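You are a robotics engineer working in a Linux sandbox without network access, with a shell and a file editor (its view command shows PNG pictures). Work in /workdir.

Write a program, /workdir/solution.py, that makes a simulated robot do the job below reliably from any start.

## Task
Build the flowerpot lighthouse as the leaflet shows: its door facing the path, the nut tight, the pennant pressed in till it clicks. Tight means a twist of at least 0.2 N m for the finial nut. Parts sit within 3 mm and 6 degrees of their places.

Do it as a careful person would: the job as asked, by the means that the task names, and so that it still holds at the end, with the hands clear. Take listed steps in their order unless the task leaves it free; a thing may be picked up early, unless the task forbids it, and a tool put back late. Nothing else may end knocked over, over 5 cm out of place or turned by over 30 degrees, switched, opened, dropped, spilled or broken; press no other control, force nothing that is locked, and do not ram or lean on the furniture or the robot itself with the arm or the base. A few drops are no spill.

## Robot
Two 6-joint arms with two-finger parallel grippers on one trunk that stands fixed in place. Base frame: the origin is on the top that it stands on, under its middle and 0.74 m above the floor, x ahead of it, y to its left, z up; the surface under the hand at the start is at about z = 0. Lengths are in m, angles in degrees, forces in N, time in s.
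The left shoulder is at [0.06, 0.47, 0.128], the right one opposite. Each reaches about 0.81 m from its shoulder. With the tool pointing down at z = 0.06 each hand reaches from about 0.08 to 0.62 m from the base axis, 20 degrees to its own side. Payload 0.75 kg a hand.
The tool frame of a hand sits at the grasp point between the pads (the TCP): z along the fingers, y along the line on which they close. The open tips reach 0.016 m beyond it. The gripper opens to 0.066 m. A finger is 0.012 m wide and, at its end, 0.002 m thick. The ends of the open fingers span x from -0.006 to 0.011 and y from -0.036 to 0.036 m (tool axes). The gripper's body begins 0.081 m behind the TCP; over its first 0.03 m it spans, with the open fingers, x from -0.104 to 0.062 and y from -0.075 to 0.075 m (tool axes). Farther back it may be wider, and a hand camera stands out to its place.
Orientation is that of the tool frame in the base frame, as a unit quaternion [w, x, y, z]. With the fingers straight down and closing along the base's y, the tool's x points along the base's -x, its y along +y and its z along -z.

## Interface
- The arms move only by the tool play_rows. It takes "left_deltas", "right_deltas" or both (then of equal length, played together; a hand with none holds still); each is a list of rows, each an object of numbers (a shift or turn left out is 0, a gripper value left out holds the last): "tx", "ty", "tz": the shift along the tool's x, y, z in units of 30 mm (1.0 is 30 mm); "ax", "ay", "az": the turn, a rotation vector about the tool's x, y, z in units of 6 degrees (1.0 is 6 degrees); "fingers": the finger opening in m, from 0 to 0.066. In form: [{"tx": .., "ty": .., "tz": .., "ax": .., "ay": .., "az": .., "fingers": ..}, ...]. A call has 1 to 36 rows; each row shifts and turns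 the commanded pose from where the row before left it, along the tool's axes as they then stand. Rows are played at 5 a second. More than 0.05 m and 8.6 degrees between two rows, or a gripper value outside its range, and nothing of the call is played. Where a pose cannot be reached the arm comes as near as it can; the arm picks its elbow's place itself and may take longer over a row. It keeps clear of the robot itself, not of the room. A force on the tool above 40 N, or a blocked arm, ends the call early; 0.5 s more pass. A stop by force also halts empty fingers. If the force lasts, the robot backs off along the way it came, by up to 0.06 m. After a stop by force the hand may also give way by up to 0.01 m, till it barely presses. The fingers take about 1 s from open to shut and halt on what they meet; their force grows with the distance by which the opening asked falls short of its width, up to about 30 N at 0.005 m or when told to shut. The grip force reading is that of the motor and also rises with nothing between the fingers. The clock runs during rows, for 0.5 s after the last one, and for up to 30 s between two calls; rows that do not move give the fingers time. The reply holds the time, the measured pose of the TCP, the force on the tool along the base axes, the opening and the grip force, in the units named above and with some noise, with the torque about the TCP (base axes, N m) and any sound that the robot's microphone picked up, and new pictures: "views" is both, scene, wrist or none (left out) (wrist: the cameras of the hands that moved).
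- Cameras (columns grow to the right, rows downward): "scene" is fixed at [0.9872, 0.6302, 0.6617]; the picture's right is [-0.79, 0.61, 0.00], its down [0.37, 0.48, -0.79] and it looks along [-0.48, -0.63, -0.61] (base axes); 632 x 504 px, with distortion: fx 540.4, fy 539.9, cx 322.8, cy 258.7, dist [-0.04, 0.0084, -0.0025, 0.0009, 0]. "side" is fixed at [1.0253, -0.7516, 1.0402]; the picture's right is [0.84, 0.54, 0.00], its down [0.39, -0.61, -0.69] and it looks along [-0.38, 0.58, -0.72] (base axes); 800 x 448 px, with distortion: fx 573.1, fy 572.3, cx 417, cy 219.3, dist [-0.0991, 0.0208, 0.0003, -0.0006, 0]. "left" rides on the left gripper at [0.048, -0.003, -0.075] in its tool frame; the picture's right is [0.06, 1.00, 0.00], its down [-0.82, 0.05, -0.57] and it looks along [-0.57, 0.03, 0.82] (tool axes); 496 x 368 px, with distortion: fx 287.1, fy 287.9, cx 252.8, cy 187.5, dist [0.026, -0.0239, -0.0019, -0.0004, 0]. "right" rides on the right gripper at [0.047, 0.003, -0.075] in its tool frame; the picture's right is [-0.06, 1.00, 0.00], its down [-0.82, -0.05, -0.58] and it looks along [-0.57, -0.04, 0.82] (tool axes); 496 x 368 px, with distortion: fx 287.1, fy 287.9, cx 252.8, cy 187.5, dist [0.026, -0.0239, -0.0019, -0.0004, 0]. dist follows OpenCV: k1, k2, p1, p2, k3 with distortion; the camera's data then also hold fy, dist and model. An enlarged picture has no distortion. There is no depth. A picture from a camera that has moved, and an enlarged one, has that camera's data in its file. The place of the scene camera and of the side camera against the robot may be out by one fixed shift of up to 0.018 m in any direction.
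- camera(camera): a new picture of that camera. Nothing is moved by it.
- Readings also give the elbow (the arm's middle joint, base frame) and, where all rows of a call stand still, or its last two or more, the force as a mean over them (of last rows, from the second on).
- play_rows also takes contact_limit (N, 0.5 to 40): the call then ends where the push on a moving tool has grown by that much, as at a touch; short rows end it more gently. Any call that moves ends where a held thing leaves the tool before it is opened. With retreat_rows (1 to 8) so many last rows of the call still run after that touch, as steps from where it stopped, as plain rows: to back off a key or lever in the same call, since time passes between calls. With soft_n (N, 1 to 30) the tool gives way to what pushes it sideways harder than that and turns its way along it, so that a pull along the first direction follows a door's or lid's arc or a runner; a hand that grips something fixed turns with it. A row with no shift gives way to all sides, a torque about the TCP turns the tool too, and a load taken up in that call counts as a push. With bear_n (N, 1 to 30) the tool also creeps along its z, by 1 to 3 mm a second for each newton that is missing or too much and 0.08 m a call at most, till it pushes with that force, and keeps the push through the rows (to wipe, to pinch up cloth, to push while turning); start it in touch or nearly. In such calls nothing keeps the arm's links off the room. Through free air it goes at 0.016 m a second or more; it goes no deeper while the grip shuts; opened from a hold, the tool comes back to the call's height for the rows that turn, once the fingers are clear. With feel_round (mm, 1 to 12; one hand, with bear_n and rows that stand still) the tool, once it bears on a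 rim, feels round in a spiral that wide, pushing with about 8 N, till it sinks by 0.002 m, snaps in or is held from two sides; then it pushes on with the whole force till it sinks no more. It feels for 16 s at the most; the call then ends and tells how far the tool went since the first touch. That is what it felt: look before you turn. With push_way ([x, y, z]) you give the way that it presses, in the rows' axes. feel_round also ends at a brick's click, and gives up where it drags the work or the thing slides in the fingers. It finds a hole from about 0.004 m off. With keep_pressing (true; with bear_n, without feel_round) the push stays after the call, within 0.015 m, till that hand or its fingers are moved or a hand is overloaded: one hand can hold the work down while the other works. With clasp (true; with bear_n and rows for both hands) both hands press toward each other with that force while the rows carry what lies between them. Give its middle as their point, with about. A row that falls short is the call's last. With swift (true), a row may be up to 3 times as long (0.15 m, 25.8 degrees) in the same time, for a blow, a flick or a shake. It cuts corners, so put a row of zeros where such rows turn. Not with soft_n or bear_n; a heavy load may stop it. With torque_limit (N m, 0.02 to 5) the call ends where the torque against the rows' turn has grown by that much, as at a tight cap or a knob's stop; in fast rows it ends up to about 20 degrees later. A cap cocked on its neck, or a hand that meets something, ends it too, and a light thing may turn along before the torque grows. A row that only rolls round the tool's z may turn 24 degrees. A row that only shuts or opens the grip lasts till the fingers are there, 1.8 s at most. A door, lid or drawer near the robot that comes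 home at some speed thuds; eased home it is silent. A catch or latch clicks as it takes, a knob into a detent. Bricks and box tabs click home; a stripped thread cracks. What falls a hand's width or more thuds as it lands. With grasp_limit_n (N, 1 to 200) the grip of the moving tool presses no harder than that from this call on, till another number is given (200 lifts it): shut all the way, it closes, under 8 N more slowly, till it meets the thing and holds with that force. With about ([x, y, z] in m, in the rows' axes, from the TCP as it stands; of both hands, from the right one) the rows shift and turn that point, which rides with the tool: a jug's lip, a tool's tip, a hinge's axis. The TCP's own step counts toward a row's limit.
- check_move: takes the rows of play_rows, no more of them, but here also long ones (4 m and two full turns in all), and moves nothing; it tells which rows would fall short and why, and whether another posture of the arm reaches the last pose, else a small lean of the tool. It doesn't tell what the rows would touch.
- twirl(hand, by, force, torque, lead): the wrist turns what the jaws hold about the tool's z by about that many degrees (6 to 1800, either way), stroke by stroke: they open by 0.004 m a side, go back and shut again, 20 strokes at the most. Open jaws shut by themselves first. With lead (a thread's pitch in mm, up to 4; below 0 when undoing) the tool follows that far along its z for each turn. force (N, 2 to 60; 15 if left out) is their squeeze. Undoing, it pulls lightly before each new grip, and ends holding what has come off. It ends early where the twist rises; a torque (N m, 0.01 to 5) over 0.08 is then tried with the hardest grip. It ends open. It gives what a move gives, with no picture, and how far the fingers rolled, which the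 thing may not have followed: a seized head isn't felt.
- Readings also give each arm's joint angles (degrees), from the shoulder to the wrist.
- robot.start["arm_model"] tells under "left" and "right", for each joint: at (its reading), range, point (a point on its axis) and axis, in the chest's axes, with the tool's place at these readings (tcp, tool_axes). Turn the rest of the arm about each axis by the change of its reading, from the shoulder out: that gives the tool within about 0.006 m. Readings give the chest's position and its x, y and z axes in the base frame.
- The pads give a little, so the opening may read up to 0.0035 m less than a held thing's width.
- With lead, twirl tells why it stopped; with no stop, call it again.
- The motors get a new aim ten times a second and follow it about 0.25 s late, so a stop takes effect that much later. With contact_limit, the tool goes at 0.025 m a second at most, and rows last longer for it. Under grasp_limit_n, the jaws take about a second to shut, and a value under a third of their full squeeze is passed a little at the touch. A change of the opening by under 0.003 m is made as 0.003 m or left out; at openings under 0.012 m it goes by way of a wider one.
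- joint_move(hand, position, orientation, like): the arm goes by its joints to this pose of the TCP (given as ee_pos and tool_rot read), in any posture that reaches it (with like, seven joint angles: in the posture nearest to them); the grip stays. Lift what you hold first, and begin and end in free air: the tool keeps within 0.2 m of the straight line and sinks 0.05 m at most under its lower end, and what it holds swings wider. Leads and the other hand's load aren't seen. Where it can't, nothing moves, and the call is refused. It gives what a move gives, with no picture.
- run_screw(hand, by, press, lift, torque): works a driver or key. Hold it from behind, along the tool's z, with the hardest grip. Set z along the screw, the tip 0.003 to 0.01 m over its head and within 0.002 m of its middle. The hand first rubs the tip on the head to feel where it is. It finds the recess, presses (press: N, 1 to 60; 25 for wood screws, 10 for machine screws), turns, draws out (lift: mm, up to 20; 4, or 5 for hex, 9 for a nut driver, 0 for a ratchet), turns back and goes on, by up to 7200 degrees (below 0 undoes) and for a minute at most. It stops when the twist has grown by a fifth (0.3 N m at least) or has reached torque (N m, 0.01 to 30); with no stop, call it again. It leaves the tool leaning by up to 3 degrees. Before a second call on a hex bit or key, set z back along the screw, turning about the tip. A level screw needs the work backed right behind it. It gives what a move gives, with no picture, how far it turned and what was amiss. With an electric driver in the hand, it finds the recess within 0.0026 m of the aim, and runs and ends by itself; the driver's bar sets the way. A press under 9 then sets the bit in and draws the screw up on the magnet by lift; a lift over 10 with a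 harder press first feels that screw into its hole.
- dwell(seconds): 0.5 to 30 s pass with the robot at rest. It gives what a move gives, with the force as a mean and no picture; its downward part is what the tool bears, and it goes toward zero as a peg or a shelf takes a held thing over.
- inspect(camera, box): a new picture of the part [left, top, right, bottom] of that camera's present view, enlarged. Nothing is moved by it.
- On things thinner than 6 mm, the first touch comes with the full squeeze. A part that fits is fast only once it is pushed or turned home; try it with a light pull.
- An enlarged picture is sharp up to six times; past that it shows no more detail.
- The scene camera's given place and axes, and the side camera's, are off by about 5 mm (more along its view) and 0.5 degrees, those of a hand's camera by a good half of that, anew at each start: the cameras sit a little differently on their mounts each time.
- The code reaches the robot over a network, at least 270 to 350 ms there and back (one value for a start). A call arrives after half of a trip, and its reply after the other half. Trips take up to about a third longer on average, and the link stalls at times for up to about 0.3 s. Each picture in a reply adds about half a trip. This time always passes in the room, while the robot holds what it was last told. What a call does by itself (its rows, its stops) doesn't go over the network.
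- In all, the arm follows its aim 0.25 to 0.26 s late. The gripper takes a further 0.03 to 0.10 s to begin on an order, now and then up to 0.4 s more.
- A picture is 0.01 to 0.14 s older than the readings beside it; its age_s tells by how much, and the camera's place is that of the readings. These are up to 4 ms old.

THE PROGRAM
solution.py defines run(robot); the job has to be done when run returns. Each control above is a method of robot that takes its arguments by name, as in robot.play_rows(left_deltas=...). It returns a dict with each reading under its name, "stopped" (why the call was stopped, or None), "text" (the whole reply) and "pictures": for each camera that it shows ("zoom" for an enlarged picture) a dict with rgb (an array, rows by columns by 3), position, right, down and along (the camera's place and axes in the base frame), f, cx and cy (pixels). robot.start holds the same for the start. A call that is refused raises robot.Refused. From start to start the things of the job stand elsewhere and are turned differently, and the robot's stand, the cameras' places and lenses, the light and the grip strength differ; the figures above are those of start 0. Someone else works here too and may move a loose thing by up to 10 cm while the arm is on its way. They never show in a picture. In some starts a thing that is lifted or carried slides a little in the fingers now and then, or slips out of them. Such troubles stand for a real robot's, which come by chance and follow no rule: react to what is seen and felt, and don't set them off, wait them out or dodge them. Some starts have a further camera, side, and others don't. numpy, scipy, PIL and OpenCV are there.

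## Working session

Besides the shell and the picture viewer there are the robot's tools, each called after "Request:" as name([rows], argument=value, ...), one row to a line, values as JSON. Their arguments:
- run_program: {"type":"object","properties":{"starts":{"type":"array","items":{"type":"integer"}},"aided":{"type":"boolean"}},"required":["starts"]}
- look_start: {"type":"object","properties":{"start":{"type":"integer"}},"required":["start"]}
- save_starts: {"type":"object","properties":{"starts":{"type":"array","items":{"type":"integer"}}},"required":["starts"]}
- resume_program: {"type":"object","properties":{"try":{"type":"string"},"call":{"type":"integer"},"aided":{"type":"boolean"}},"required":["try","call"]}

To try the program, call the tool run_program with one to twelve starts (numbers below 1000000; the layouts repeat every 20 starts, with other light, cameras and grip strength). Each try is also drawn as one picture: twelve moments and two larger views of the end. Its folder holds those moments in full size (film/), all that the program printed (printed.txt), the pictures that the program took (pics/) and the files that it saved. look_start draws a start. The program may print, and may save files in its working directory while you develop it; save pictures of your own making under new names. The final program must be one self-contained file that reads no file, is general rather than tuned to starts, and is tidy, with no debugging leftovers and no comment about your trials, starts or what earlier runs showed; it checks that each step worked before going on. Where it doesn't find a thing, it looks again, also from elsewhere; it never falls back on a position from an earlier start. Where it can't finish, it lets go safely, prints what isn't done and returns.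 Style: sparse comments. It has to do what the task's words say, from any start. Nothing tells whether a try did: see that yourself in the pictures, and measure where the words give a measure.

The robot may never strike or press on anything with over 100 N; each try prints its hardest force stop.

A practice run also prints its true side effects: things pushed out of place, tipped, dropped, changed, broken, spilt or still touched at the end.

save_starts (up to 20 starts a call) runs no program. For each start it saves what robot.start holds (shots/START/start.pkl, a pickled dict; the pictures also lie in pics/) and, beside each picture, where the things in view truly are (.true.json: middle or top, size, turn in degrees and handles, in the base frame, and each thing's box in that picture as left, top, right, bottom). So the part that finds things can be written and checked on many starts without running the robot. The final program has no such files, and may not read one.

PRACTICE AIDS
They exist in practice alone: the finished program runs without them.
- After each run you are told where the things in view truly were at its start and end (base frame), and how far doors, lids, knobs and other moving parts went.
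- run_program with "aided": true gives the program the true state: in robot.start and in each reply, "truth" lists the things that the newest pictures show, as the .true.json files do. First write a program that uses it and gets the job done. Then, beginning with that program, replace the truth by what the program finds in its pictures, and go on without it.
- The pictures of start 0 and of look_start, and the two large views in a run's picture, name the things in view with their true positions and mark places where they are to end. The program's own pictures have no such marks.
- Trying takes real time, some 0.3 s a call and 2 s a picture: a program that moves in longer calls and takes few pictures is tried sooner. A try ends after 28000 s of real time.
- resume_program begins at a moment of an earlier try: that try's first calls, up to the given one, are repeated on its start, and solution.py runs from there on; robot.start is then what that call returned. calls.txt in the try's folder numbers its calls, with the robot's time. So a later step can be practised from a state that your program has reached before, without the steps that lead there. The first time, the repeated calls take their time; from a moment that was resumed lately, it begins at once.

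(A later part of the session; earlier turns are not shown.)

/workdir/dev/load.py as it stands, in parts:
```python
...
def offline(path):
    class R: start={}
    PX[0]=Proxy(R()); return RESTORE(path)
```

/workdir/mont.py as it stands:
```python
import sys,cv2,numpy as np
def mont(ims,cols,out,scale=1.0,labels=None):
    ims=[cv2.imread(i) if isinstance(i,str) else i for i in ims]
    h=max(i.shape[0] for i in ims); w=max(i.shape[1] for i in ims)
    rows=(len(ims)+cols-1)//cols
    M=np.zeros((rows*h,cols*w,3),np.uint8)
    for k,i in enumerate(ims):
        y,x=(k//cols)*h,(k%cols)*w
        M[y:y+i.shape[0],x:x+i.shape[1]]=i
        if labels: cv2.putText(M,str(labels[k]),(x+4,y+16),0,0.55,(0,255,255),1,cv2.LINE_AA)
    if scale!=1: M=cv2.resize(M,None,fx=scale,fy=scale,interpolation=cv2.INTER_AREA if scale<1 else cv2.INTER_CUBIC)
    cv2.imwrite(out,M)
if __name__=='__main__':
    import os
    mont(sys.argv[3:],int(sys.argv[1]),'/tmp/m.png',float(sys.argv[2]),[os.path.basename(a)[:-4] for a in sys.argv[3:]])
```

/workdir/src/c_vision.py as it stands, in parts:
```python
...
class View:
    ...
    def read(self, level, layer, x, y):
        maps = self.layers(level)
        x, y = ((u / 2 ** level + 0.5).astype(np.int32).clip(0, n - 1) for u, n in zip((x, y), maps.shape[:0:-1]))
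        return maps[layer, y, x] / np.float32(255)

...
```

```bash
cd /workdir && cat src/d_arm.py
```

```text
# ---------------------------------------------------------------- the arms

LIMITS = np.array([[-170, -100, 24, -168, -100, -168], [170, 67, 170, 168, 121, 168]]) * DEG
LINK_MASS = (0, 0.8, 0.79, 0.32, 0.41, 0.75)
LINK_MIDDLE = np.array([(0, 0, 0), (20, 0, 200), (0, 0, 105), (0, 0, 50), (0, 0, 47), (-20, 0, -90)]) * MM
UPPER_ARM, WIDE = np.array([0.05955, 0, 0.3]), 0.066


class Chain:
    """An arm's joints, with the small errors that calibration finds."""

    def __init__(self, sign, errors=np.zeros(12)):
        self.sign, self.offsets = sign, errors[:6]
        self.root = nudged(pose(p=(0.06, -sign * 0.47, 0.128)), errors[6:12])

    def links(self, q):
        q, s = q + self.offsets, self.sign
        steps = (pose(rz(s * q[0])), pose(ry(q[1])), pose(ry(q[2]), UPPER_ARM), pose(rz(s * q[3]), 0.2 * UP),
                 pose(ry(q[4]), 0.1 * UP), pose(rz(s * q[5]), 0.2 * UP))
        return list(itertools.accumulate(steps, np.matmul, initial=self.root))[1:]

    def tool(self, q):
        return self.links(q)[-1]

    def jacobian(self, q):
        links = self.links(q)
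        axes = np.array([M[:3, k] * (self.sign if k == 2 else 1) for M, k in zip(links, (2, 1, 1, 2, 1, 2))])
        return np.c_[np.cross(axes, links[-1][:3, 3] - np.array(links)[:, :3, 3]), axes].T

    def weight(self, q):
        """The torque of the arm's own weight on each joint."""
        links, axes = self.links(q), self.jacobian(q)[3:].T
        middles = np.array([carry(M, c) for M, c in zip(links, LINK_MIDDLE)])
        return np.array([np.cross(LINK_MASS[j:] @ (middles[j:] - links[j][:3, 3]), -9.81 * UP) @ axes[j]
                         for j in range(6)])

    def solve(self, M):
        """The joint angles for one tool pose or many, with the forearm rolled least; NaN where out of reach."""
        M = inv(self.root) @ M
        x, y, z = np.moveaxis(M[..., :3, 3] - 0.2 * M[..., :3, 2], -1, 0)
        upper, crook, span = 0.30585, 0.19595, np.clip(np.sqrt(x * x + y * y + z * z), 0.05, 0.6058)
        waist = np.arctan2(y, x)
        elbow = np.arccos((span ** 2 - upper ** 2 - 0.09) / (0.6 * upper)) + crook
        shoulder = (np.arctan2(np.hypot(x, y), z) - crook
                    - np.arccos((span ** 2 + upper ** 2 - 0.09) / (2 * span * upper)))
        W = ry(-shoulder - elbow) @ rz(-waist) @ M[..., :3, :3]
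        roll, twist = np.arctan2(W[..., 1, 2], W[..., 0, 2]), np.arctan2(W[..., 2, 1], -W[..., 2, 0])
        bend, s = np.arccos(W[..., 2, 2].clip(-1, 1)), self.sign
        q = wrap(np.stack([np.stack([s * waist, shoulder, elbow, s * (roll + k * np.pi), bend * (1 - 2 * k),
                                     s * (twist + k * np.pi)], -1) for k in (0, 1)]) - self.offsets)
        cost = np.where(((q > LIMITS[0]) & (q < LIMITS[1])).all(-1), np.abs(q[..., 3]) - 0.5 * np.sign(q[..., 4]), 9)
        return np.where(cost.min(0)[..., None] < 9, np.where((cost[0] < cost[1])[..., None], *q), np.nan)

    def refine(self, M, q, rounds=3):
        """Joint angles near q for a tool pose; at a straight wrist the place is kept rather than the turn."""
        w = 1 / spread(1, 1)
        for _ in range(rounds):
            J = self.jacobian(q) * w[:, None]
            q = q + np.linalg.solve(J.T @ J + 20 * np.eye(6), J.T @ (gap(self.tool(q), M) * w))
        return q


def leaning(point, heading, lean):
    """A tool pose with the fingers closing level, leaning from straight down toward a heading."""
    return pose(rz(heading) @ ry(np.pi - lean), point)


def eased(length):
    """Shares of a move from row to row, for a move that is so many full rows long."""
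    n = int(length + min(length, 2)) + 1
    speed = np.minimum(np.minimum(np.arange(n) + 1, n - np.arange(n)), 3)
    return np.cumsum(speed) / speed.sum()


SAG = np.array([0, 0.13, 0.11, 0.6, 0.35, 0]) * DEG
SLACK = np.array([0.25, 0.55, 0.45, 0.15, 0.1, 0.25]) * DEG
STIFFNESS = np.array([100, 250, 215, 62, 150, 50])
ERROR_SPREAD = np.r_[[2 * DEG] * 6, spread(8, 0.5), spread(4, 0.6)]


class Link:
    """The robot's controls, with a record of what its microphone has picked up."""

    def __init__(self, robot):
        self.robot, self.start, self.heard, self.arms = robot, robot.start, "", []

    def call(self, control, **arguments):
        try:
            reply = getattr(self.robot, control)(**arguments)
        except self.robot.Refused as refusal:
            raise Trouble(f"{control} was refused: {refusal}") from None
        self.heard += str(reply.get("heard", ""))
        return reply


class Arm:
    """One arm with its soft joints, its camera and what it holds."""

    def __init__(self, link, name):
        self.link, self.name, self.sign = link, name, 1 if name == "right" else -1
        self.nominal, self.chain = Chain(self.sign), Chain(self.sign)
        self.errors, self.bias, self.push, self.sightings = np.zeros(18), np.zeros(6), np.zeros(3), []
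        self.hand, self.held = Frame(np.eye(4), PALM, "hand"), None
        self.fingers = {side: Frame(np.eye(4), shape, "finger", self.hand) for side, shape in FINGERS.items()}
        self.links = {k: Frame(np.eye(4), shape, "arm") for k, shape in LINKS.items()}
        self.body = [self.hand, *self.fingers.values(), *self.links.values()]
        self.shoulder = self.nominal.root[:3, 3]
        self.note(link.start)
        self.aim, self.adrift = self.q + self.droop(self.q), False
        self.camera = Frame(camera_pose(link.start["pictures"][name]), parent=self.hand)
        self.mount, self.mount_seen = self.camera.local, None

    def note(self, reply):
        q = np.delete(reply[self.name + "_joint angles"], 2) * DEG
        J = self.nominal.jacobian(q)[:3]
        miss = reply[self.name + "_ee_pos"] - self.nominal.tool(q)[:3, 3]
        self.q = q + J.T @ np.linalg.solve(J @ J.T + 0.02 * np.eye(3), miss)
        self.opening, self.force, self.moment = (np.array(reply[f"{self.name}_{reading}"])[()]
                                                 for reading in ("opening", "ft_force", "moment"))
        self.arrange(self.q, self.opening)

    def arrange(self, q, opening):
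        links = self.chain.links(q)
        self.hand.local = links[-1]
        for k, link in self.links.items():
            link.local = links[k]
        for side, finger in self.fingers.items():
            finger.local = pose(p=(0, side * opening / 2, 0))

    def bearing(self, point):
        return np.arctan2(point[1] - self.shoulder[1], point[0] - self.shoulder[0])

    def reach(self, M):
        return norm((M[:3, 3] - self.shoulder)[:2])

    def solve(self, M):
        q = self.chain.solve(M)
        return None if np.isnan(q[0]) else q

    # ------------------------------------------------------------ moving

    def droop(self, q):
        return self.bias - SAG * self.nominal.weight(q) + self.push @ self.nominal.jacobian(q)[:3] / STIFFNESS

    def play(self, aims, fingers=None, **limits):
        for k in range(0, len(aims), 36):
            tools, rows = [self.nominal.tool(aim) for aim in (self.aim, *aims[k:k + 36])], []
            for step in inv(tools[:-1]) @ tools[1:]:
                step = np.r_[step[:3, 3] / 0.03, rotvec(step[:3, :3]) / (6 * DEG)]
                rows.append(dict(zip(("tx", "ty", "tz", "ax", "ay", "az"), step.tolist())))
            if fingers is not None:
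                rows[0]["fingers"] = float(np.clip(fingers, 0, WIDE))
            reply = self.link.call("play_rows", **{self.name + "_deltas": rows}, **limits)
            self.aim = aims[k:k + 36][-1]
            self.note(reply)
            if reply["stopped"]:
                for arm in self.link.arms:  # a stop sets both arms' commands to where they are
                    arm.note(reply)
                    arm.aim, arm.push, arm.adrift = arm.q, np.zeros(3), True
                self.play([self.q + self.droop(self.q)])
                raise Trouble(f"the {self.name} arm stopped: {reply['stopped']}")
            if "out of reach" in reply["text"]:  # the command was altered; the motors' torques tell how
                torques = np.r_[self.force, self.moment] @ self.nominal.jacobian(self.q)
                self.aim, self.adrift = self.q - SAG * self.nominal.weight(self.q) - torques / STIFFNESS, True

    def anchor(self):
        """Sets the commanded pose outright, so that no error gathers in it from row to row."""
        if self.adrift:
            self.bias = np.zeros(6)
            self.aim, self.adrift = self.q + self.droop(self.q), False
        M = self.nominal.tool(self.aim)
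        self.note(self.link.call("joint_move", hand=self.name, position=M[:3, 3].tolist(),
                                 orientation=np.roll(Rotation.from_matrix(M[:3, :3]).as_quat(), 1).tolist(),
                                 like=np.insert(self.aim / DEG, 2, 0).tolist()))

    def follow(self, path, fingers=None, learn=0.6, **limits):
        """Plays joint angles, leading each joint by its sag and friction; in free air it learns what that lacks."""
        way, aims = np.zeros(6), []
        for before, q in zip([self.q, *path], path):
            way = np.clip(way + (q - before) / (0.05 * DEG), -1, 1)
            aims.append(q + self.droop(q) + SLACK * way)
        self.play(aims + [aims[-1]] * 2 + [aims[-1] - 0.7 * SLACK * way], fingers, **limits)
        miss = self.chain.refine(self.chain.tool(path[-1]), self.q, 1) - self.q
        JOINTS(self, aims[-1], way, path[-1], learn)  # DEV
        self.bias = np.clip(self.bias + learn * np.abs(way) * miss, -1.5 * DEG, 1.5 * DEG)

    def straight(self, goal, pace):
        start, q, path = self.hand.pose, self.q, []
        d = gap(start, goal)
        for t in eased(max(norm(d[:3]) / pace, norm(d[3:]) / (5 * DEG))):
            path.append(q := self.chain.refine(nudged(start, d * t), q))
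        return path

    def slide(self, goal, pace=12 * MM, **how):
        self.follow(self.straight(goal, pace), **how)

    def lower(self, goal):
        """Comes down till what is held rests at its goal."""
        for beyond in (3 * MM, 5 * MM, 8 * MM):
            self.slide(shifted(goal, -UP * beyond), 3 * MM, learn=0)
            if self.hand.pose[2, 3] < goal[2, 3] + 1.5 * MM:
                break

    def swivel(self, M, axis, angle, sink=0, **how):
        """Turns the hand from a pose about an upright axis."""
        q, path = self.q, []
        for t in eased(abs(angle) / (4 * DEG)):
            path.append(q := self.chain.refine(shifted(turned_about(M, rz(angle * t), axis), -UP * sink * t), q))
        self.follow(path, **how)

    def sweep(self, a, b, pace=30 * MM):
        tools = [self.chain.tool(a + (b - a) * t) for t in np.linspace(0, 1, 7)]
        steps = np.array([gap(A, B) for A, B in zip(tools, tools[1:])]) * 6
        rows = max(norm(steps[:, :3], axis=1).max() / pace, norm(steps[:, 3:], axis=1).max() / (6 * DEG),
                   np.abs(b - a).max() / (8 * DEG))
        return [a + (b - a) * t for t in eased(rows)]

    def settle(self, goal, across=0.7 * MM, height=1.5 * MM, turn=1.2 * DEG, point=None, tries=7):
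        """Corrects the tool till a point on it is that near its goal; the wrist, which rubs least, does the fine work."""
        point = np.zeros(3) if point is None else carry(inv(self.hand.pose), point)
        limit = np.r_[across, across, height, [turn] * 3]
        for _ in range(tries):
            at = self.hand.pose
            miss = np.r_[carry(goal, point) - carry(at, point), gap(at, goal)[3:]] / limit
            if max(norm(miss[:2]), abs(miss[2]), norm(miss[3:])) < 1:
                return True
            J = self.chain.jacobian(self.q)
            J[:3] += np.cross(J[3:].T, at[:3, :3] @ point).T
            J /= limit[:, None]
            for joints in ([3, 4], [0, 3, 4, 5], [0, 2, 3, 4, 5], [0, 1, 2, 3, 4, 5]):
                step, part = np.zeros(6), J[:, joints]
                step[joints] = np.linalg.solve(part.T @ part + 30 * np.eye(len(joints)), part.T @ miss)
                if norm(miss - J @ step) < 0.65:
                    break
            self.follow([self.q + step * t for t in eased(norm(miss * limit) / 0.02)])
        return False

    def bear(self, force):
        """Changes the force with which the tool presses on what it rests on, without moving on."""
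        steps, aim = eased(norm(force - self.push) / 2), self.aim
        change = (force - self.push) @ self.nominal.jacobian(self.q)[:3] / STIFFNESS
        self.push = force
        self.play([aim + change * t for t in steps] + [aim + change] * 2)

    def grip(self, opening, force=None):
        self.play([self.aim] * (1 if opening else 3), opening, **({"grasp_limit_n": force} if force else {}))

    # ------------------------------------------------------------ seeing

    def view(self, others=()):
        picture = self.link.call("camera", camera=self.name)["pictures"][self.name]
        return View(picture, self.camera, [*self.fingers.values(), *others])

    def calibrate(self):
        """Fits the errors of the joints, the stand and the camera's mount to where the camera was found to be."""
        for _ in range(4):
            chain, mount = Chain(self.sign, self.errors), nudged(self.mount, self.errors[12:])
            terms = []
            if self.mount_seen:
                terms.append((np.eye(6, 18, 12), gap(mount, self.mount_seen[0]), self.mount_seen[1]))
            for q, seen, doubt in self.sightings:
                tool = chain.tool(q)
                eye = tool @ mount
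                J = np.hstack([chain.jacobian(q), np.eye(6), block_diag(tool[:3, :3], tool[:3, :3])])
                J[:3, :6] += np.cross(J[3:, :6].T, eye[:3, 3] - tool[:3, 3]).T
                J[:3, 9:12] = np.cross(np.eye(3), eye[:3, 3] - self.shoulder).T
                terms.append((J, gap(eye, seen), doubt + covariance(spread(0.4, 0.1))))
            H, pull = np.diag(ERROR_SPREAD ** -2), -self.errors * ERROR_SPREAD ** -2
            for J, miss, doubt in terms:
                W = inv(doubt)
                W /= 1 + miss @ W @ miss / 30
                H, pull = H + J.T @ W @ J, pull + J.T @ W @ miss
            self.errors = self.errors + np.linalg.solve(H, pull)
        self.chain, self.camera.local = Chain(self.sign, self.errors), nudged(self.mount, self.errors[12:])
        self.arrange(self.q, self.opening)

    def sighted(self, doubt):
        """Holds for now to where the pictures put the hand, and learns from that if its doubt is given."""
        hand, eye = self.hand.pose, self.camera.pose
        if doubt is not None:
            T = np.eye(6)
            T[:3, 3:] = np.cross(np.eye(3), eye[:3, 3] - hand[:3, 3]).T
            self.sightings.append((self.q, eye, T @ doubt @ T.T))
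            self.calibrate()
        self.chain.root = hand @ inv(self.chain.tool(self.q)) @ self.chain.root
        self.arrange(self.q, self.opening)

    def find_fingers(self):
        """Fits the camera's mount to the fingers in its picture, open and nearly shut."""
        if len(self.sightings) > 2:
            return
        fingers, axes = list(self.fingers.values()), block_diag(*[self.hand.pose[:3, :3]] * 2)
        self.camera.local, doubt = self.mount_seen or (self.mount, covariance(ERROR_SPREAD[12:]))
        doubt = axes @ doubt @ axes.T
        for opening in (WIDE, 0.024):
            self.grip(opening)
            view, start = self.view(), self.camera.local
            score = locate(self.camera, fingers, [view], np.sqrt(np.diag(doubt)) + spread(0.5, 0.1), rounds=3)
            doubt = fit(fingers, [view], {self.camera: doubt}, (), (3, 2), {self.camera: start})[self.camera]
            LOG(None, "fingers", self, [view], fingers, score, gap(self.mount, self.camera.local))  # DEV
        self.mount_seen = self.camera.local, axes.T @ doubt @ axes
        self.calibrate()
```

```bash
cd /workdir && ls runs/042_start1001/film; python3 mont.py 2 1.0 runs/042_start1001/film/06*.png runs/042_start1001/film/07*.png runs/042_start1001/film/08*.png runs/042_start1001/film/09*.png; ls runs/042_start1001/pics | sed -n 1,5p; ls runs/042_start1001/pics | wc -l
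```

```text
00_0s.png
01_73s.png
02_120s.png
03_212s.png
04_338s.png
05_542s.png
06_746s.png
07_1029s.png
08_1278s.png
09_1578s.png
10_1839s.png
11_2206s.png
000_left.json
000_left.png
000_right.json
000_right.png
000_scene.json
1148
```

View /tmp/m.png

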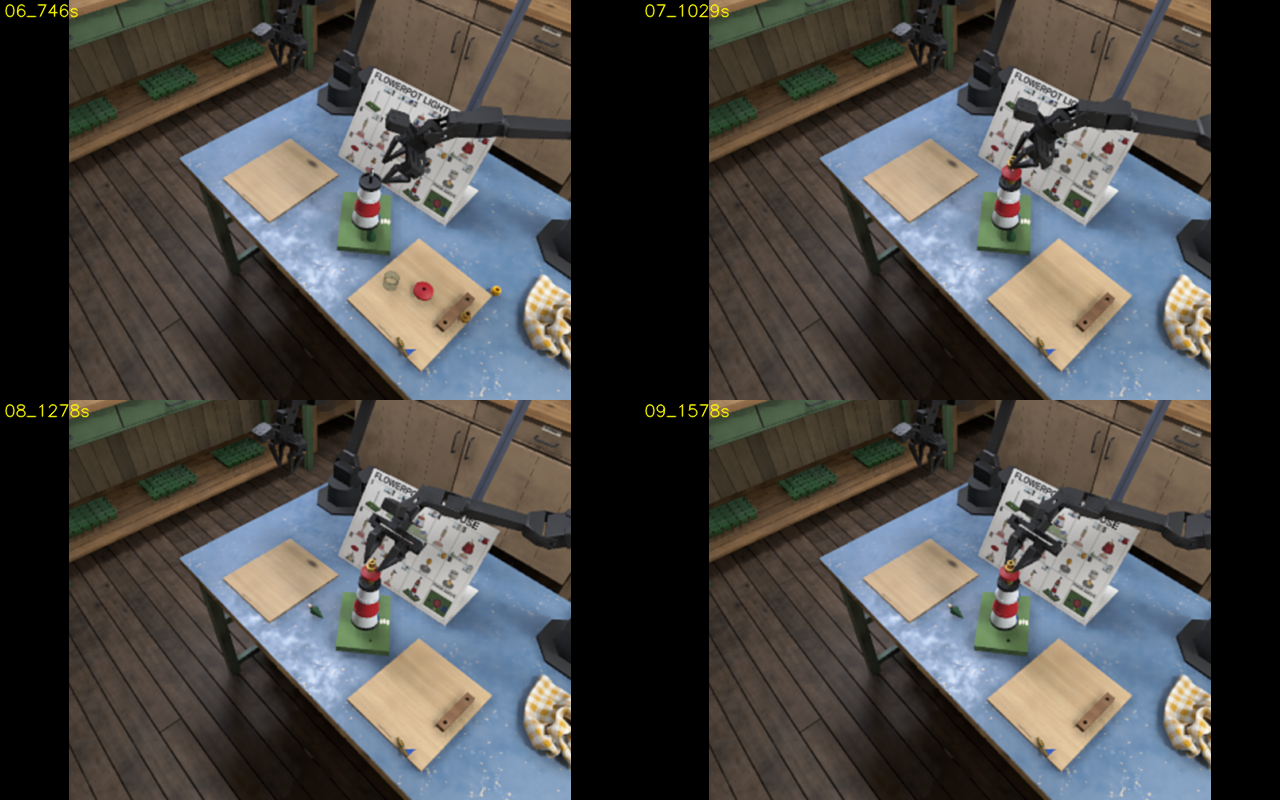

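```bash
cd /workdir && ls runs/042_start1001/pics | grep png | sed -n 1,600p | tr '\n' ' ' | cut -c1-200; sed -n 253,290p runs/042_start1001/log.txt | cut -c1-220; sed -n 586,680p runs/042_start1001/calls.txt | cut -c1-90 | head -30
```

```text
000_left.png 000_right.png 000_scene.png 000_side.png 001_scene.png 002_zoom.png 003_zoom.png 004_zoom.png 005_zoom.png 006_zoom.png 007_zoom.png 008_zoom.png 009_zoom.png 010_zoom.png 012_zoom.png 01
[598 1069s]    observe1 left {'base': 0.73, 'nut': 0.78} moved [-0.5  0.4  0.1 -0.1 -0.2  0.1]
[602 1080s]    at grasp [ 0.7  0.7  0.2 -0.1  0.7 -0.2] [-0.8  1.9 -0.6]
[605 1091s]    wind [ 0.  -0.   5.7] [24.2 23.4] [0. 0. 0. 0. 0. 0.] False [-2.9  2.1 -3.2] [ -1. -18.   3.] [] []
[610 1100s]    observe1 left {'base': 0.71, 'nut': 0.82} moved [-0.2  0.1  0.   0.   0.6  0.2]
[613 1116s]    wind [-0.  -0.   5.2] [25. 25.] [0. 0. 0. 0. 0. 0.] False [-3.4  3.1 -0.6] [ -6. -13.   5.] [] []
[618 1124s]    observe1 left {'base': 0.71, 'nut': 0.82} moved [ 0.   0.  -0.1  0.   0.1  0. ]
[620 1138s]    wind [-0.   0.   4.9] [23.8 23.4] [0. 0. 0. 0. 0. 0.] False [-4.9  3.8 -0.7] [-17.  -1.   3.] [] []
[625 1147s]    observe1 left {'base': 0.71, 'nut': 0.81} moved [ 0.  -0.   0.3  0.1 -0.3 -0. ]
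[630 1166s]    wind [-0.  -0.   4.5] [25. 25.] [0. 0. 0. 0. 0. 0.] False [-5.   3.6 -2.3] [-6.  6.  9.] [] []
[635 1175s]    observe1 left {'base': 0.71, 'nut': 0.82} moved [ 0.1 -0.  -0.4 -0.   0.3  0. ]
[640 1193s]    wind [-0.   0.   4.1] [24.2 23.4] [0. 0. 0. 0. 0. 0.] False [ 2.7 -1.1 -0.1] [13. -2.  1.] [] []
[645 1202s]    observe1 left {'base': 0.71, 'nut': 0.82} moved [ 0.   0.  -0.1 -0.1  0.   0. ]
[650 1221s]    wind [-0.   0.   3.7] [25. 25.] [0. 0. 0. 0. 0. 0.] False [-5.5  4.9 -3.8] [ -7. -10.  -3.] [] []
[655 1230s]    observe1 left {'base': 0.71, 'nut': 0.81} moved [-0.2 -0.2  0.3  0.1  0.   0. ]
[658 1245s]    wind [0.  0.  3.3] [24.2 23.4] [0. 0. 0. 0. 0. 0.] False [ 0.   0.7 -0.6] [-9. -7.  5.] [] []
[663 1254s]    observe1 left {'base': 0.71, 'nut': 0.8} moved [ 0.   0.  -0.   0.  -0.  -0.1]
[666 1269s]    wind [-0.  -0.   2.9] [25. 25.] [0. 0. 0. 0. 0. 0.] False [1.8 1.8 0.7] [13.  8.  1.] [] []
[671 1278s]    observe1 left {'base': 0.71, 'nut': 0.81} moved [ 0.   0.2 -0.2  0.  -0.2  0. ]
[673 1291s]    wind [ 0.  -0.   2.5] [24.2 23.4] [0. 0. 0. 0. 0. 0.] False [-0.2  0.2  1.1] [-7. -7.  5.] [] []
[678 1300s]    observe1 left {'base': 0.71, 'nut': 0.81} moved [-0.   0.   0.  -0.1  0.1 -0. ]
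[681 1315s]    wind [0.  0.  2.1] [25. 25.] [0. 0. 0. 0. 0. 0.] False [ 0.4  0.2 -0.2] [-6.  0.  7.] [] []
[686 1324s]    observe1 left {'base': 0.7, 'nut': 0.81} moved [ 0.1 -0.1  0.1  0.2  0.2  0. ]
[691 1342s]    wind [-0.  -0.   1.7] [24.2 23.4] [0. 0. 0. 0. 0. 0.] False [-2.4  1.6 -2.1] [ 3. -3.  9.] [] []
[696 1351s]    observe1 left {'base': 0.71, 'nut': 0.81} moved [-0.  -0.   0.1 -0.2 -0.1  0. ]
[700 1368s]    wind [0.  0.  1.3] [25. 25.] [0. 0. 0. 0. 0. 0.] False [-2.5  3.1 -2.4] [-3.  4. -1.] [] []
[705 1377s]    observe1 left {'base': 0.71, 'nut': 0.82} moved [ 0.  -0.3 -0.1 -0.1 -0.6 -0.1]
[712 1390s]    observe1 left {'base': 0.66} moved [-0.2  0.1 -0.3  0.6  0.7  0.2]
[716 1397s]    observe1 left {'base': 0.67} moved [ 0.2 -0.2 -0.1 -0.5 -0.6 -0.4]
[720 1406s]    observe1 left {'base': 0.65} moved [ 0.1 -0.2  0.   0.1  0.1  0.2]
[724 1414s]    observe1 left {'base': 0.65} moved [-0.   0.3  0.3  0.4 -0.8 -0.4]
[728 1422s]    observe1 left {'base': 0.64} moved [ 0.3 -0.2  0.2 -0.3  0.4  0.2]
[728 1422s]    wind [0.  0.  0.9] [24.2 24.2 24.2 23.4 23.4 23.4] [-0.7 -0.5 -0.1 -0.1  0.2  0. ] False [-3.2  2.1 -2.5] [ 2. -4.  1.] [] []
[733 1436s]    observe1 left {'base': 0.71, 'nut': 0.82} moved [-0.4  0.2 -0.1 -0.5  0.4  0.3]
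[740 1450s]    observe1 left {'base': 0.67} moved [ 0.   0.2 -0.2  0.6  0.2  0.3]
[744 1458s]    observe1 left {'base': 0.66} moved [ 0.5 -0.5 -0.1 -0.4 -0.4 -0.5]
[748 1467s]    observe1 left {'base': 0.65} moved [-0.2  0.   0.1  0.1  0.2  0.2]
[752 1475s]    observe1 left {'base': 0.65} moved [ 0.   0.1  0.3  0.1 -0.1 -0.1]
[756 1484s]    observe1 left {'base': 0.64} moved [-0.  -0.   0.2  0.  -0.2 -0.1]
586 1048.2 s play_rows
587 1050.1 s play_rows
588 1051.9 s play_rows
589 1054.8 s play_rows
590 1055.1 s inspect
591 1055.6 s inspect
592 1056.1 s camera
593 1067.0 s play_rows
594 1068.0 s play_rows
595 1069.0 s joint_move
596 1069.4 s inspect
597 1069.9 s inspect
598 1070.4 s camera
599 1074.7 s play_rows
600 1076.7 s play_rows
601 1078.4 s play_rows
602 1080.3 s play_rows
603 1082.2 s play_rows
604 1083.9 s play_rows
605 1091.3 s play_rows
606 1092.6 s play_rows
607 1100.0 s play_rows
608 1100.4 s inspect
609 1100.9 s inspect
610 1101.4 s camera
611 1106.3 s play_rows
612 1108.1 s play_rows
613 1115.8 s play_rows
614 1117.0 s play_rows
615 1124.5 s play_rows
```

```bash
cd /workdir && grep -n "find small\|TROUBLE\|ALARM" runs/042_start1003/log.txt | cut -c1-200; ls runs/042_start1003/dbg | grep find; python3 mont.py 1 1.0 runs/042_start1003/dbg/0473_find.jpg
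```

```text
43:[70 146s] TROUBLE the base is not where it should be ['persist', 'mount', 'arrange_base', 'p', 'pick', 'approach', 'observe']
44:[75 158s]    ALARM base 0.08 0.57 439
118:[281 631s] TROUBLE the right arm stopped: stopped in row 8 (right hand): the held thing left the tool; the commanded pose is now the measured one ['persist', 'mount', 'move', 'slide', 'follow', 'p
190:[460 943s] TROUBLE the right arm stopped: stopped in row 13 (right hand): the held thing left the tool; the commanded pose is now the measured one ['persist', 'mount', 'move', 'insert', 'travel', 
191:[471 956s]    find small 0.19 [389.5 -58.  148.5] 0 was [ 515.2 -230.8  227. ] []
192:[473 956s]    find small 0.54 [ 558.8 -222.7   21.1] 180 was [ 515.2 -230.8  227. ] []
193:[498 956s]    find small 0.55 [ 558.8 -222.8   21.1] 179 was [ 515.2 -230.8  227. ] []
195:[500 987s]    find small 0.58 [ 558.9 -222.7   21. ] 180 was [ 515.2 -230.8  227. ] []
0077_find.jpg
0292_find.jpg
0471_find.jpg
0473_find.jpg
0498_find.jpg
0500_find.jpg
```

View /tmp/m.png

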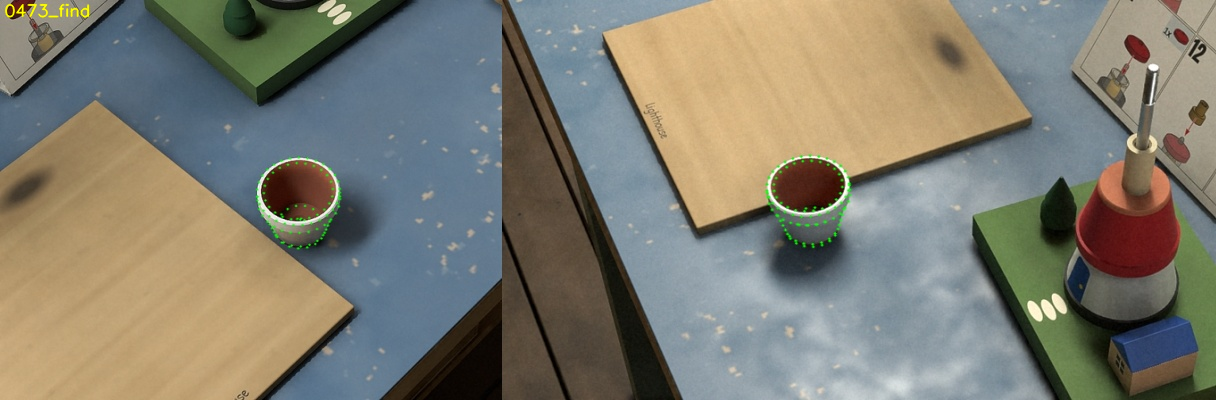

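```bash
cd /workdir && cat dev/load.py; sed -n 1,277p src/a_geom.py | sed -n 1,280p; ls runs/042_start1003/*.pkl | tr '\n' ' '; ls runs/042_start1003/pics | grep -n "^47\|^49\|^50" | tr '\n' ' '
```

```text
import os,glob
os.environ['OMP_NUM_THREADS']=os.environ['OPENBLAS_NUM_THREADS']='1'
for _f in sorted(glob.glob('/workdir/src/*.py'))+['/workdir/dev/harness.py','/workdir/dev/tools.py']: exec(compile(open(_f).read(),_f,'exec'))
LOGF[0]=sys.stdout
def offline(path):
    class R: start={}
    PX[0]=Proxy(R()); return RESTORE(path)
"""Builds the flowerpot lighthouse with two leaning hands, guided by shape models fitted to the pictures."""
import collections
import contextlib
import functools
import itertools

import cv2
import numpy as np
from scipy.linalg import block_diag
from scipy.spatial import ConvexHull
from scipy.spatial.transform import Rotation

cv2.setNumThreads(1)
MM, DEG = 1e-3, np.pi / 180
UP = np.array([0.0, 0.0, 1.0])
RNG = np.random.default_rng(0)
norm, inv = np.linalg.norm, np.linalg.inv


class Trouble(Exception):
    """A step did not work out."""


# ---------------------------------------------------------------- poses

def plane_turn(angle, i, j):
    R = np.zeros(np.shape(angle) + (3, 3))
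    R[..., i, i] = R[..., j, j] = np.cos(angle)
    R[..., j, i] = np.sin(angle)
    R[..., i, j], R[..., 3 - i - j, 3 - i - j] = -R[..., j, i], 1
    return R


def ry(angle):
    return plane_turn(angle, 2, 0)


def rz(angle):
    return plane_turn(angle, 0, 1)


def pose(R=np.eye(3), p=(0, 0, 0)):
    M = np.zeros(np.shape(R)[:-2] + (4, 4))
    M[..., :3, :3], M[..., :3, 3], M[..., 3, 3] = R, p, 1
    return M


def rot(v):
    return cv2.Rodrigues(np.asarray(v, float))[0]


def rotvec(R):
    return Rotation.from_matrix(R).as_rotvec()


def unit(v):
    return v / (norm(v, axis=-1, keepdims=True) + 1e-12)


def wrap(a):
    return (a + np.pi) % (2 * np.pi) - np.pi


def carry(M, points):
    return points @ M[:3, :3].T + M[:3, 3]


def shifted(M, d):
    return pose(M[..., :3, :3], M[..., :3, 3] + d)


def nudged(M, d):
    """M shifted by d[:3] and turned about its own origin by d[3:], both in base axes."""
    return pose(rot(d[3:]) @ M[:3, :3], M[:3, 3] + d[:3])


def gap(A, B):
    """The nudge that takes A to B."""
    return np.r_[B[:3, 3] - A[:3, 3], rotvec(B[:3, :3] @ A[:3, :3].T)]


def turned_about(M, R, point):
    return pose(R @ M[:3, :3], point + R @ (M[:3, 3] - point))


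def swing(a, b):
    """The shortest rotation that takes direction a to direction b."""
    axis = np.cross(a, b)
    if norm(axis) < 1e-9 and a @ b < 0:
        axis = np.cross(a, [0.6, 0.8, 0.01]) * 1e-6
    return rot(unit(axis) * np.arctan2(norm(axis), a @ b))


def tilt_of(M):
    return np.arccos(np.clip(M[2, 2], -1, 1))


def yaw_of(M):
    R = swing(M[:3, 2], UP) @ M[:3, :3]
    return np.arctan2(R[1, 0], R[0, 0])


def grid(xs, ys, step, z=0):
    return np.array([(x, y, z) for x in np.arange(*xs, step) for y in np.arange(*ys, step)])


def spread(shift, turn):
    """Standard deviations of a nudge, from mm and degrees."""
    return np.r_[np.ones(3) * shift * MM, np.ones(3) * turn * DEG]


# ---------------------------------------------------------------- shapes

class Lathe:
    """A solid of revolution; rows of (radius, height, paint up to the next row) in mm run anticlockwise."""
    CELL, RIM = 0.25 * MM, 3 * MM

    def __init__(self, rows, at=(0, 0, 0)):
        self.rz = np.array([r[:2] for r in rows], float) * MM
        self.paint = [r[2] for r in rows]
        self.at = np.array(at, float) * MM
        self.step = np.roll(self.rz, -1, 0) - self.rz
        self.normal = unit(self.step[:, ::-1] * [1, -1])
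        self.real = self.rz[:, 0] + np.roll(self.rz[:, 0], -1) > 0
        bend = np.sum(self.normal * np.roll(self.normal, 1, 0), 1)
        self.crease = (bend < np.cos(38 * DEG)) | (np.array(self.paint) != np.roll(self.paint, 1))
        self.low = np.array([0, self.rz[:, 1].min() - self.RIM])
        self.field = None
        r = self.rz[:, 0].max()
        self.box = self.at + [[-r, -r, self.rz[:, 1].min()], [r, r, self.rz[:, 1].max()]]

    def distance(self, points):
        if self.field is None:
            size = np.ceil((self.rz.max(0) + self.RIM - self.low) / self.CELL).astype(int) + 1
            grid = self.low + np.stack(np.indices(size), -1) * self.CELL
            near, inside = np.full(size, 1.0), np.zeros(size, bool)
            for a, d in zip(self.rz[self.real], self.step[self.real]):
                t = np.clip((grid - a) @ d / (d @ d), 0, 1)
                near = np.minimum(near, norm(grid - a - t[..., None] * d, axis=-1))
                if d[1]:
                    t = (grid[..., 1] + 1e-7 - a[1]) / d[1]
                    inside ^= (t >= 0) & (t < 1) & (a[0] + t * d[0] > grid[..., 0])
            self.field = np.where(inside, -near, near).astype(np.float32)
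        p = points - self.at
        i = np.hypot(p[..., 0], p[..., 1]) / self.CELL
        j = (p[..., 2] - self.low[1]) / self.CELL
        ic, jc = np.minimum(i, self.field.shape[0] - 1), np.clip(j, 0, self.field.shape[1] - 1)
        return self.field[(ic + 0.5).astype(int), (jc + 0.5).astype(int)] + np.hypot(i - ic, j - jc) * self.CELL

    def outline(self, eye, pitch):
        eye = eye - self.at
        reach, side = np.hypot(eye[0], eye[1]) + 1e-9, np.arctan2(eye[1], eye[0])
        points, tangents = [], []
        for k, (r, z) in enumerate(self.rz):
            if r > 0:
                n = int(np.clip(2 * np.pi * r / pitch, 10, 120))
                a = (np.arange(n) + 0.37 * k) * 2 * np.pi / n
                f0, f1 = (m[0] * (reach * np.cos(a - side) - r) + m[1] * (eye[2] - z) > 0
                          for m in self.normal[[k - 1, k]])
                a = a[(f0 | f1) if self.crease[k] else (f0 != f1)]
                points.append(np.c_[r * np.cos(a), r * np.sin(a), 0 * a + z])
                tangents.append(np.c_[-np.sin(a), np.cos(a), 0 * a])
            (nr, nz), (dr, dz) = self.normal[k], self.step[k]
            if self.real[k] and nr > 0.05 and abs(c := (nr * r - nz * (eye[2] - z)) / (nr * reach)) < 1:
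                n = int(np.hypot(dr, dz) / pitch + 0.6)
                t = (np.arange(n) + 0.5) / max(n, 1)
                for a in (side - np.arccos(c), side + np.arccos(c)):
                    points.append(np.c_[(r + t * dr) * np.cos(a), (r + t * dr) * np.sin(a), z + t * dz])
                    tangents.append(np.tile(unit(np.array([dr * np.cos(a), dr * np.sin(a), dz])), (n, 1)))
        return np.vstack(points) + self.at, np.vstack(tangents)

    def skin(self, pitch):
        for k in np.flatnonzero(self.real):
            n = int(norm(self.step[k]) / pitch + 1)
            for r, z in self.rz[k] + np.outer((np.arange(n) + 0.5) / n, self.step[k]):
                m = int(2 * np.pi * r / pitch + 3)
                a = (np.arange(m) + z / pitch * 0.4) * 2 * np.pi / m
                out = np.c_[np.cos(a), np.sin(a), 0 * a]
                yield self.at + out * r + UP * z, out * self.normal[k, 0] + UP * self.normal[k, 1], self.paint[k]


class Block:
    """A convex solid, from its corners in mm."""

    def __init__(self, corners, paint):
        self.corners, self.paint = np.array(corners, float) * MM, paint
        hull = ConvexHull(self.corners)
        self.faces = [(self.corners[s], e[:3]) for s, e in zip(hull.simplices, hull.equations)]
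        self.box = np.array([self.corners.min(0), self.corners.max(0)])
        sides = np.c_[np.vstack([-np.eye(3), np.eye(3)]), np.r_[self.box[0], -self.box[1]]]
        self.planes = np.unique(np.vstack([hull.equations, sides]).round(7), axis=0)
        edges = [(np.delete(s, k), hull.equations[[i, j], :3]) for i, s in enumerate(hull.simplices)
                 for k, j in enumerate(hull.neighbors[i]) if i < j]
        self.edges = [(self.corners[ends], n) for ends, n in edges if n[0] @ n[1] < 0.999]

    def distance(self, points):
        return (points @ self.planes[:, :3].T + self.planes[:, 3]).max(-1)

    def outline(self, eye, pitch):
        points, tangents = [np.zeros((0, 3))], [np.zeros((0, 3))]
        for (a, b), normals in self.edges:
            front = normals @ (eye - a) > 0
            if front.sum() == 1 or front.all() and normals[0] @ normals[1] < 0.85:
                n = int(norm(b - a) / pitch + 0.4)
                points.append(a + np.outer((np.arange(n) + 0.5) / max(n, 1), b - a))
                tangents.append(np.tile(unit(b - a), (n, 1)))
        return np.vstack(points), np.vstack(tangents)

    def skin(self, pitch):
        for (a, b, c), normal in self.faces:
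            n = int(norm(np.cross(b - a, c - a)) / 2 / pitch ** 2 + 1)
            u = (0.5 + np.outer(np.arange(n) + 1, [0.7549, 0.5698])) % 1
            u[u.sum(1) > 1] = 1 - u[u.sum(1) > 1]
            yield a + u @ [b - a, c - a], np.tile(normal, (n, 1)), self.paint


class Mark:
    """A painted line on a surface, from its points in mm."""

    def __init__(self, points, normal):
        self.points, self.normal = np.array(points, float) * MM, np.array(normal, float)

    def outline(self, eye, pitch):
        steps = np.diff(self.points, axis=0)
        run = np.r_[0, np.cumsum(norm(steps, axis=1))]
        at = np.arange(pitch / 2, run[-1], pitch)
        if unit(eye - self.points[0]) @ self.normal < 0.25:
            at = at[:0]
        k = np.searchsorted(run, at) - 1
        return self.points[k] + unit(steps[k]) * (at - run[k])[:, None], unit(steps[k])


class Shape:
    def __init__(self, *solids, marks=(), clear=False):
        self.solids, self.marks, self.clear = solids, tuple(marks), clear
        boxes = np.array([s.box for s in solids])
        self.box = np.array([boxes[:, 0].min(0), boxes[:, 1].max(0)])
        self.middle, self.size = self.box.mean(0), norm(self.box[1] - self.box[0]) / 2
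        self.skins = {}

    def distance(self, points):
        return np.min([s.distance(points) for s in self.solids], 0)

    def outline(self, eye, pitch):
        return [np.vstack(x) for x in zip(*(s.outline(eye, pitch) for s in self.solids + self.marks))]

    def skin(self, pitch):
        """Points, normals and paints all over the surface."""
        if pitch not in self.skins:
            rows = [row for s in self.solids for row in s.skin(pitch)]
            points, normals = np.vstack([r[0] for r in rows]), np.vstack([r[1] for r in rows])
            paints = np.concatenate([[r[2]] * len(r[0]) for r in rows])
            bare = self.distance(points + normals * 0.5 * MM) > 0
            self.skins[pitch] = points[bare], normals[bare], paints[bare]
        return self.skins[pitch]

    def hides(self, points, eye, depth=0.3 * MM):
        hidden = np.zeros(len(points), bool)
        ray = unit(eye - points) + 1e-12
        for solid in () if self.clear else self.solids:
            ends = (solid.box[:, None] + np.array([depth, -depth])[:, None, None] - points) / ray
            near = np.maximum(ends.min(0).max(1), 0.5 * MM if depth > 0 else 2.5 * MM)
            far = np.minimum(ends.max(0).min(1), norm(eye - points, axis=1))
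            k = np.flatnonzero((far > near) & ~hidden)
            if len(k):
                t = near[k, None] + (far - near)[k, None] * np.linspace(0.02, 1, 40) ** 1.2
                hidden[k] = (solid.distance(points[k, None] + t[..., None] * ray[k, None]) < -depth).any(1)
        return hidden


def brick(xs, ys, zs, paint="black"):
    return Block(list(itertools.product(xs, ys, zs)), paint)


def oval(x, y, z, a, b):
    t = np.linspace(0, 2 * np.pi, 25)
    return Mark(np.c_[x + a * np.cos(t), y + b * np.sin(t), z + 0 * t], UP)
runs/042_start1003/ck_0061_surveyed.pkl runs/042_start1003/ck_0158_tree.pkl runs/042_start1003/ck_0262_hut.pkl runs/042_start1003/ck_0333_large.pkl runs/042_start1003/ck_0368_spacer.pkl runs/042_start1003/ck_0403_medium.pkl runs/042_start1003/ck_0443_spacer.pkl runs/042_start1003/ck_0559_small.pkl runs/042_start1003/ck_0600_saucer.pkl runs/042_start1003/ck_0637_bead.pkl runs/042_start1003/ck_0672_tube.pkl runs/042_start1003/ck_0727_roof.pkl runs/042_start1003/ck_1079_nut.pkl runs/042_start1003/ck_1140_flag.pkl runs/042_start1003/ck_1160_pennant.pkl 671:472_zoom.json 672:472_zoom.png 673:473_zoom.json 674:473_zoom.png 675:474_right.json 676:474_right.png 677:476_zoom.json 678:476_zoom.png 679:477_zoom.json 680:477_zoom.png 681:478_right.json 682:478_right.png 695:490_zoom.json 696:490_zoom.png 697:493_zoom.json 698:493_zoom.png 699:494_zoom.json 700:494_zoom.png 701:495_right.json 702:495_right.png 
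```

```bash
cd /workdir && cat dev/tools.py | head -60; cat > /tmp/t1.py <<'E'
exec(open('/workdir/dev/load.py').read())
B=offline('runs/042_start1003/ck_0443_spacer.pkl')
import json
from PIL import Image
def pic(n):
    d=json.load(open(n+'.json')); d['rgb']=np.array(Image.open(n+'.png').convert('RGB')); return d
print(json.load(open('runs/042_start1003/pics/472_zoom.json')))
E
python3 /tmp/t1.py; python3 mont.py 2 1.0 runs/042_start1003/pics/472_zoom.png runs/042_start1003/pics/473_zoom.png runs/042_start1003/pics/474_right.png runs/042_start1003/pics/476_zoom.png
```

```text
import pickle,sys,glob,time,json,os
sys.path.insert(0,'/workdir')
from mont import mont
np.set_printoptions(precision=2,suppress=True,linewidth=200)
NAMES={'lighthouse base':'base','large tower pot':'large','medium tower pot':'medium','small tower pot':'small','wooden spacer':'spacer','gallery saucer':'saucer','lamp bead':'bead','lantern tube':'tube','lantern roof':'roof','toy hut':'hut','toy tree':'tree','finial nut':'nut','blue pennant':'pennant','ware board':'board'}
def overlay(view,things,others=(),zoom=1,crop=None,col=(0,255,0)):
    im=view.rgb[:,:,::-1].copy(); o=np.zeros(2)
    if crop is not None:
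        c=view.project(things[0].middle); r=int(crop*things[0].shape.size/view.pixel(things[0].middle)); zoom=zoom/(2*r); o=np.round(c-r)
        im=cv2.warpAffine(im,np.array([[zoom,0,-o[0]*zoom],[0,zoom,-o[1]*zoom]]),(int(round(2*r*zoom)),)*2,flags=cv2.INTER_CUBIC)
    elif zoom!=1: im=cv2.warpAffine(im,np.array([[zoom,0,0],[0,zoom,0.]]),tuple(int(x*zoom) for x in view.size),flags=cv2.INTER_CUBIC)
    g=np.clip(110/im.mean(),1,2.2); im=(255*(im/255.)**(1/g**0.8)).astype(np.uint8)
    for t in things:
        p,n=view.outline(t,[*things,*others])
        for u in (view.project(p)-o)*zoom: cv2.circle(im,tuple(int(x*16) for x in u),12,col,-1,cv2.LINE_AA,4)
    return im
def truth(s):
    out=[]
    for f in sorted(glob.glob(f'/workdir/shots/{s}/pics/*.true.json')):
        for t in json.load(open(f))['things']:
            if not any(o['centre']==t['centre'] for o in out): out.append(t)
    return out
{'position': [1.0147, -0.6545, 0.9329], 'right': [0.7358, 0.6772, 0.0], 'down': [0.5222, -0.5674, -0.6367], 'along': [-0.4312, 0.4685, -0.7711], 'f': 3510.2, 'cx': 473.7, 'cy': 992.5, 'age_s': 0.03}
```

View /tmp/m.png

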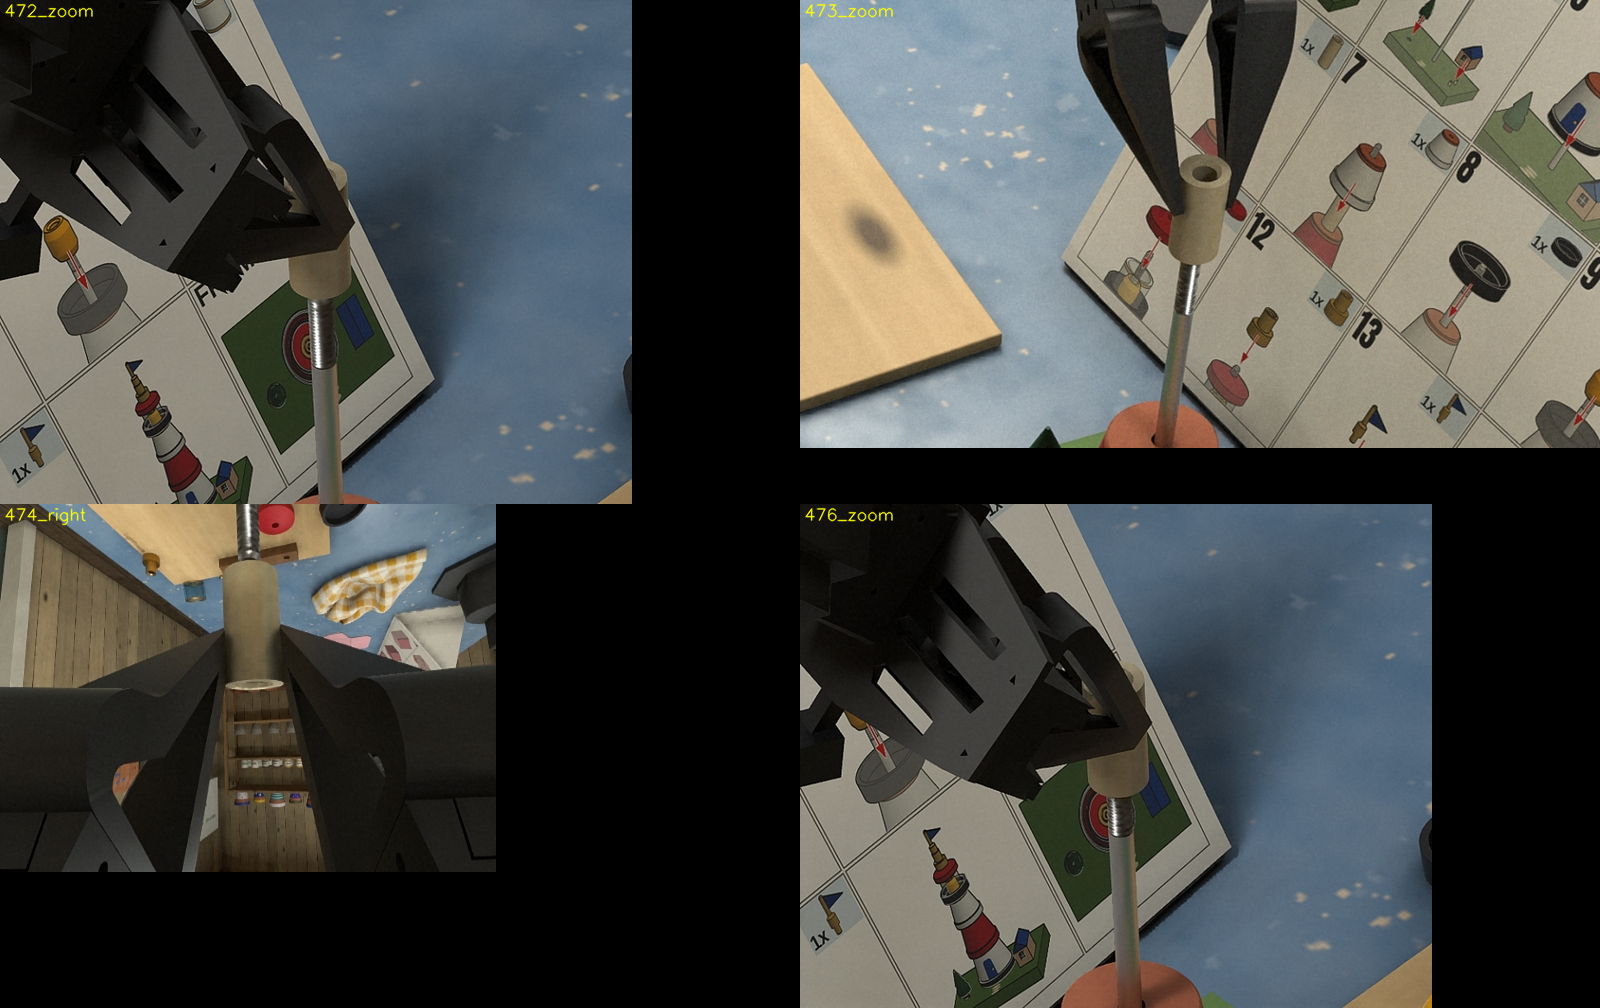

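```bash
cd /workdir && cat dev/replay.py | head -50; sed -n 468,476p runs/042_start1003/calls.txt; sed -n 195,203p runs/042_start1003/log.txt | cut -c1-200
```

```text
exec(open('/workdir/dev/load.py').read())
from PIL import Image
def replay(run,ck):
    """Restores a checkpoint and serves the run's later pictures in order."""
    B=offline(glob.glob(f'/workdir/runs/{run}/ck_{ck:04d}*')[0]); calls=[l.split()[-1] for l in open(f'/workdir/runs/{run}/calls.txt') if l[0].isdigit()]
    pics=sorted([f for f in glob.glob(f'/workdir/runs/{run}/pics/*.png') if not os.path.basename(f).startswith('000')],key=lambda f:int(os.path.basename(f).split('_')[0]))
    n=sum(c in('inspect','camera') for c in calls[:ck]); it=iter(pics[n:])
    def pic(**k):
        f=next(it); d=json.load(open(f[:-3]+'json')); d['rgb']=np.array(Image.open(f).convert('RGB')); return {'pictures':{f.split('_')[-1][:-4]:d},'text':''}
    PX[0].r.inspect=PX[0].r.camera=pic; PX[0].r.Refused=RuntimeError
    os.makedirs('/tmp/rep',exist_ok=True); os.chdir('/tmp/rep'); return B
468 956.6 s inspect
469 957.1 s inspect
470 957.9 s inspect
471 958.5 s inspect
472 959.6 s inspect
473 960.3 s inspect
474 962.4 s camera
475 963.0 s inspect
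476 963.6 s inspect
[500 987s]    find small 0.58 [ 558.9 -222.7   21. ] 180 was [ 515.2 -230.8  227. ] []
[500 987s]    via [ 0.6 -0.2  0. ] 102 3.0632166943974113 right 3.5572687902139988
[500 987s]    via [ 0.6 -0.2  0. ] 102 3.267124340611538 right 1.1569149998703376
[500 987s] PLAN small right 3.3 lean 132 1 38.0 180 140 [ 589.5 -206.2   30.7]
[505 1004s]    observe1 right {'small': 0.63} moved [ 0.5  0.9  0.2  0.1 -0.2  0.1]
[507 1012s]    at grasp [ 0.5 -0.5 -0.3  0.1  0.2  0.1] [ 0.  -1.5  1.5]
[508 1014s]    shut 45.1 42.0 [ 0.  -0.6  1.2] 16.1
[513 1023s]    observe1 right {'small': 0.64} moved [ 0.4  0.   0.2  0.2  0.3 -0.1]
[523 1042s]    observe1 right {'small': 0.61, 'base': 0.77} moved [ 0.2 -0.1 -0.  -0.1  0.2 -0.1]
```

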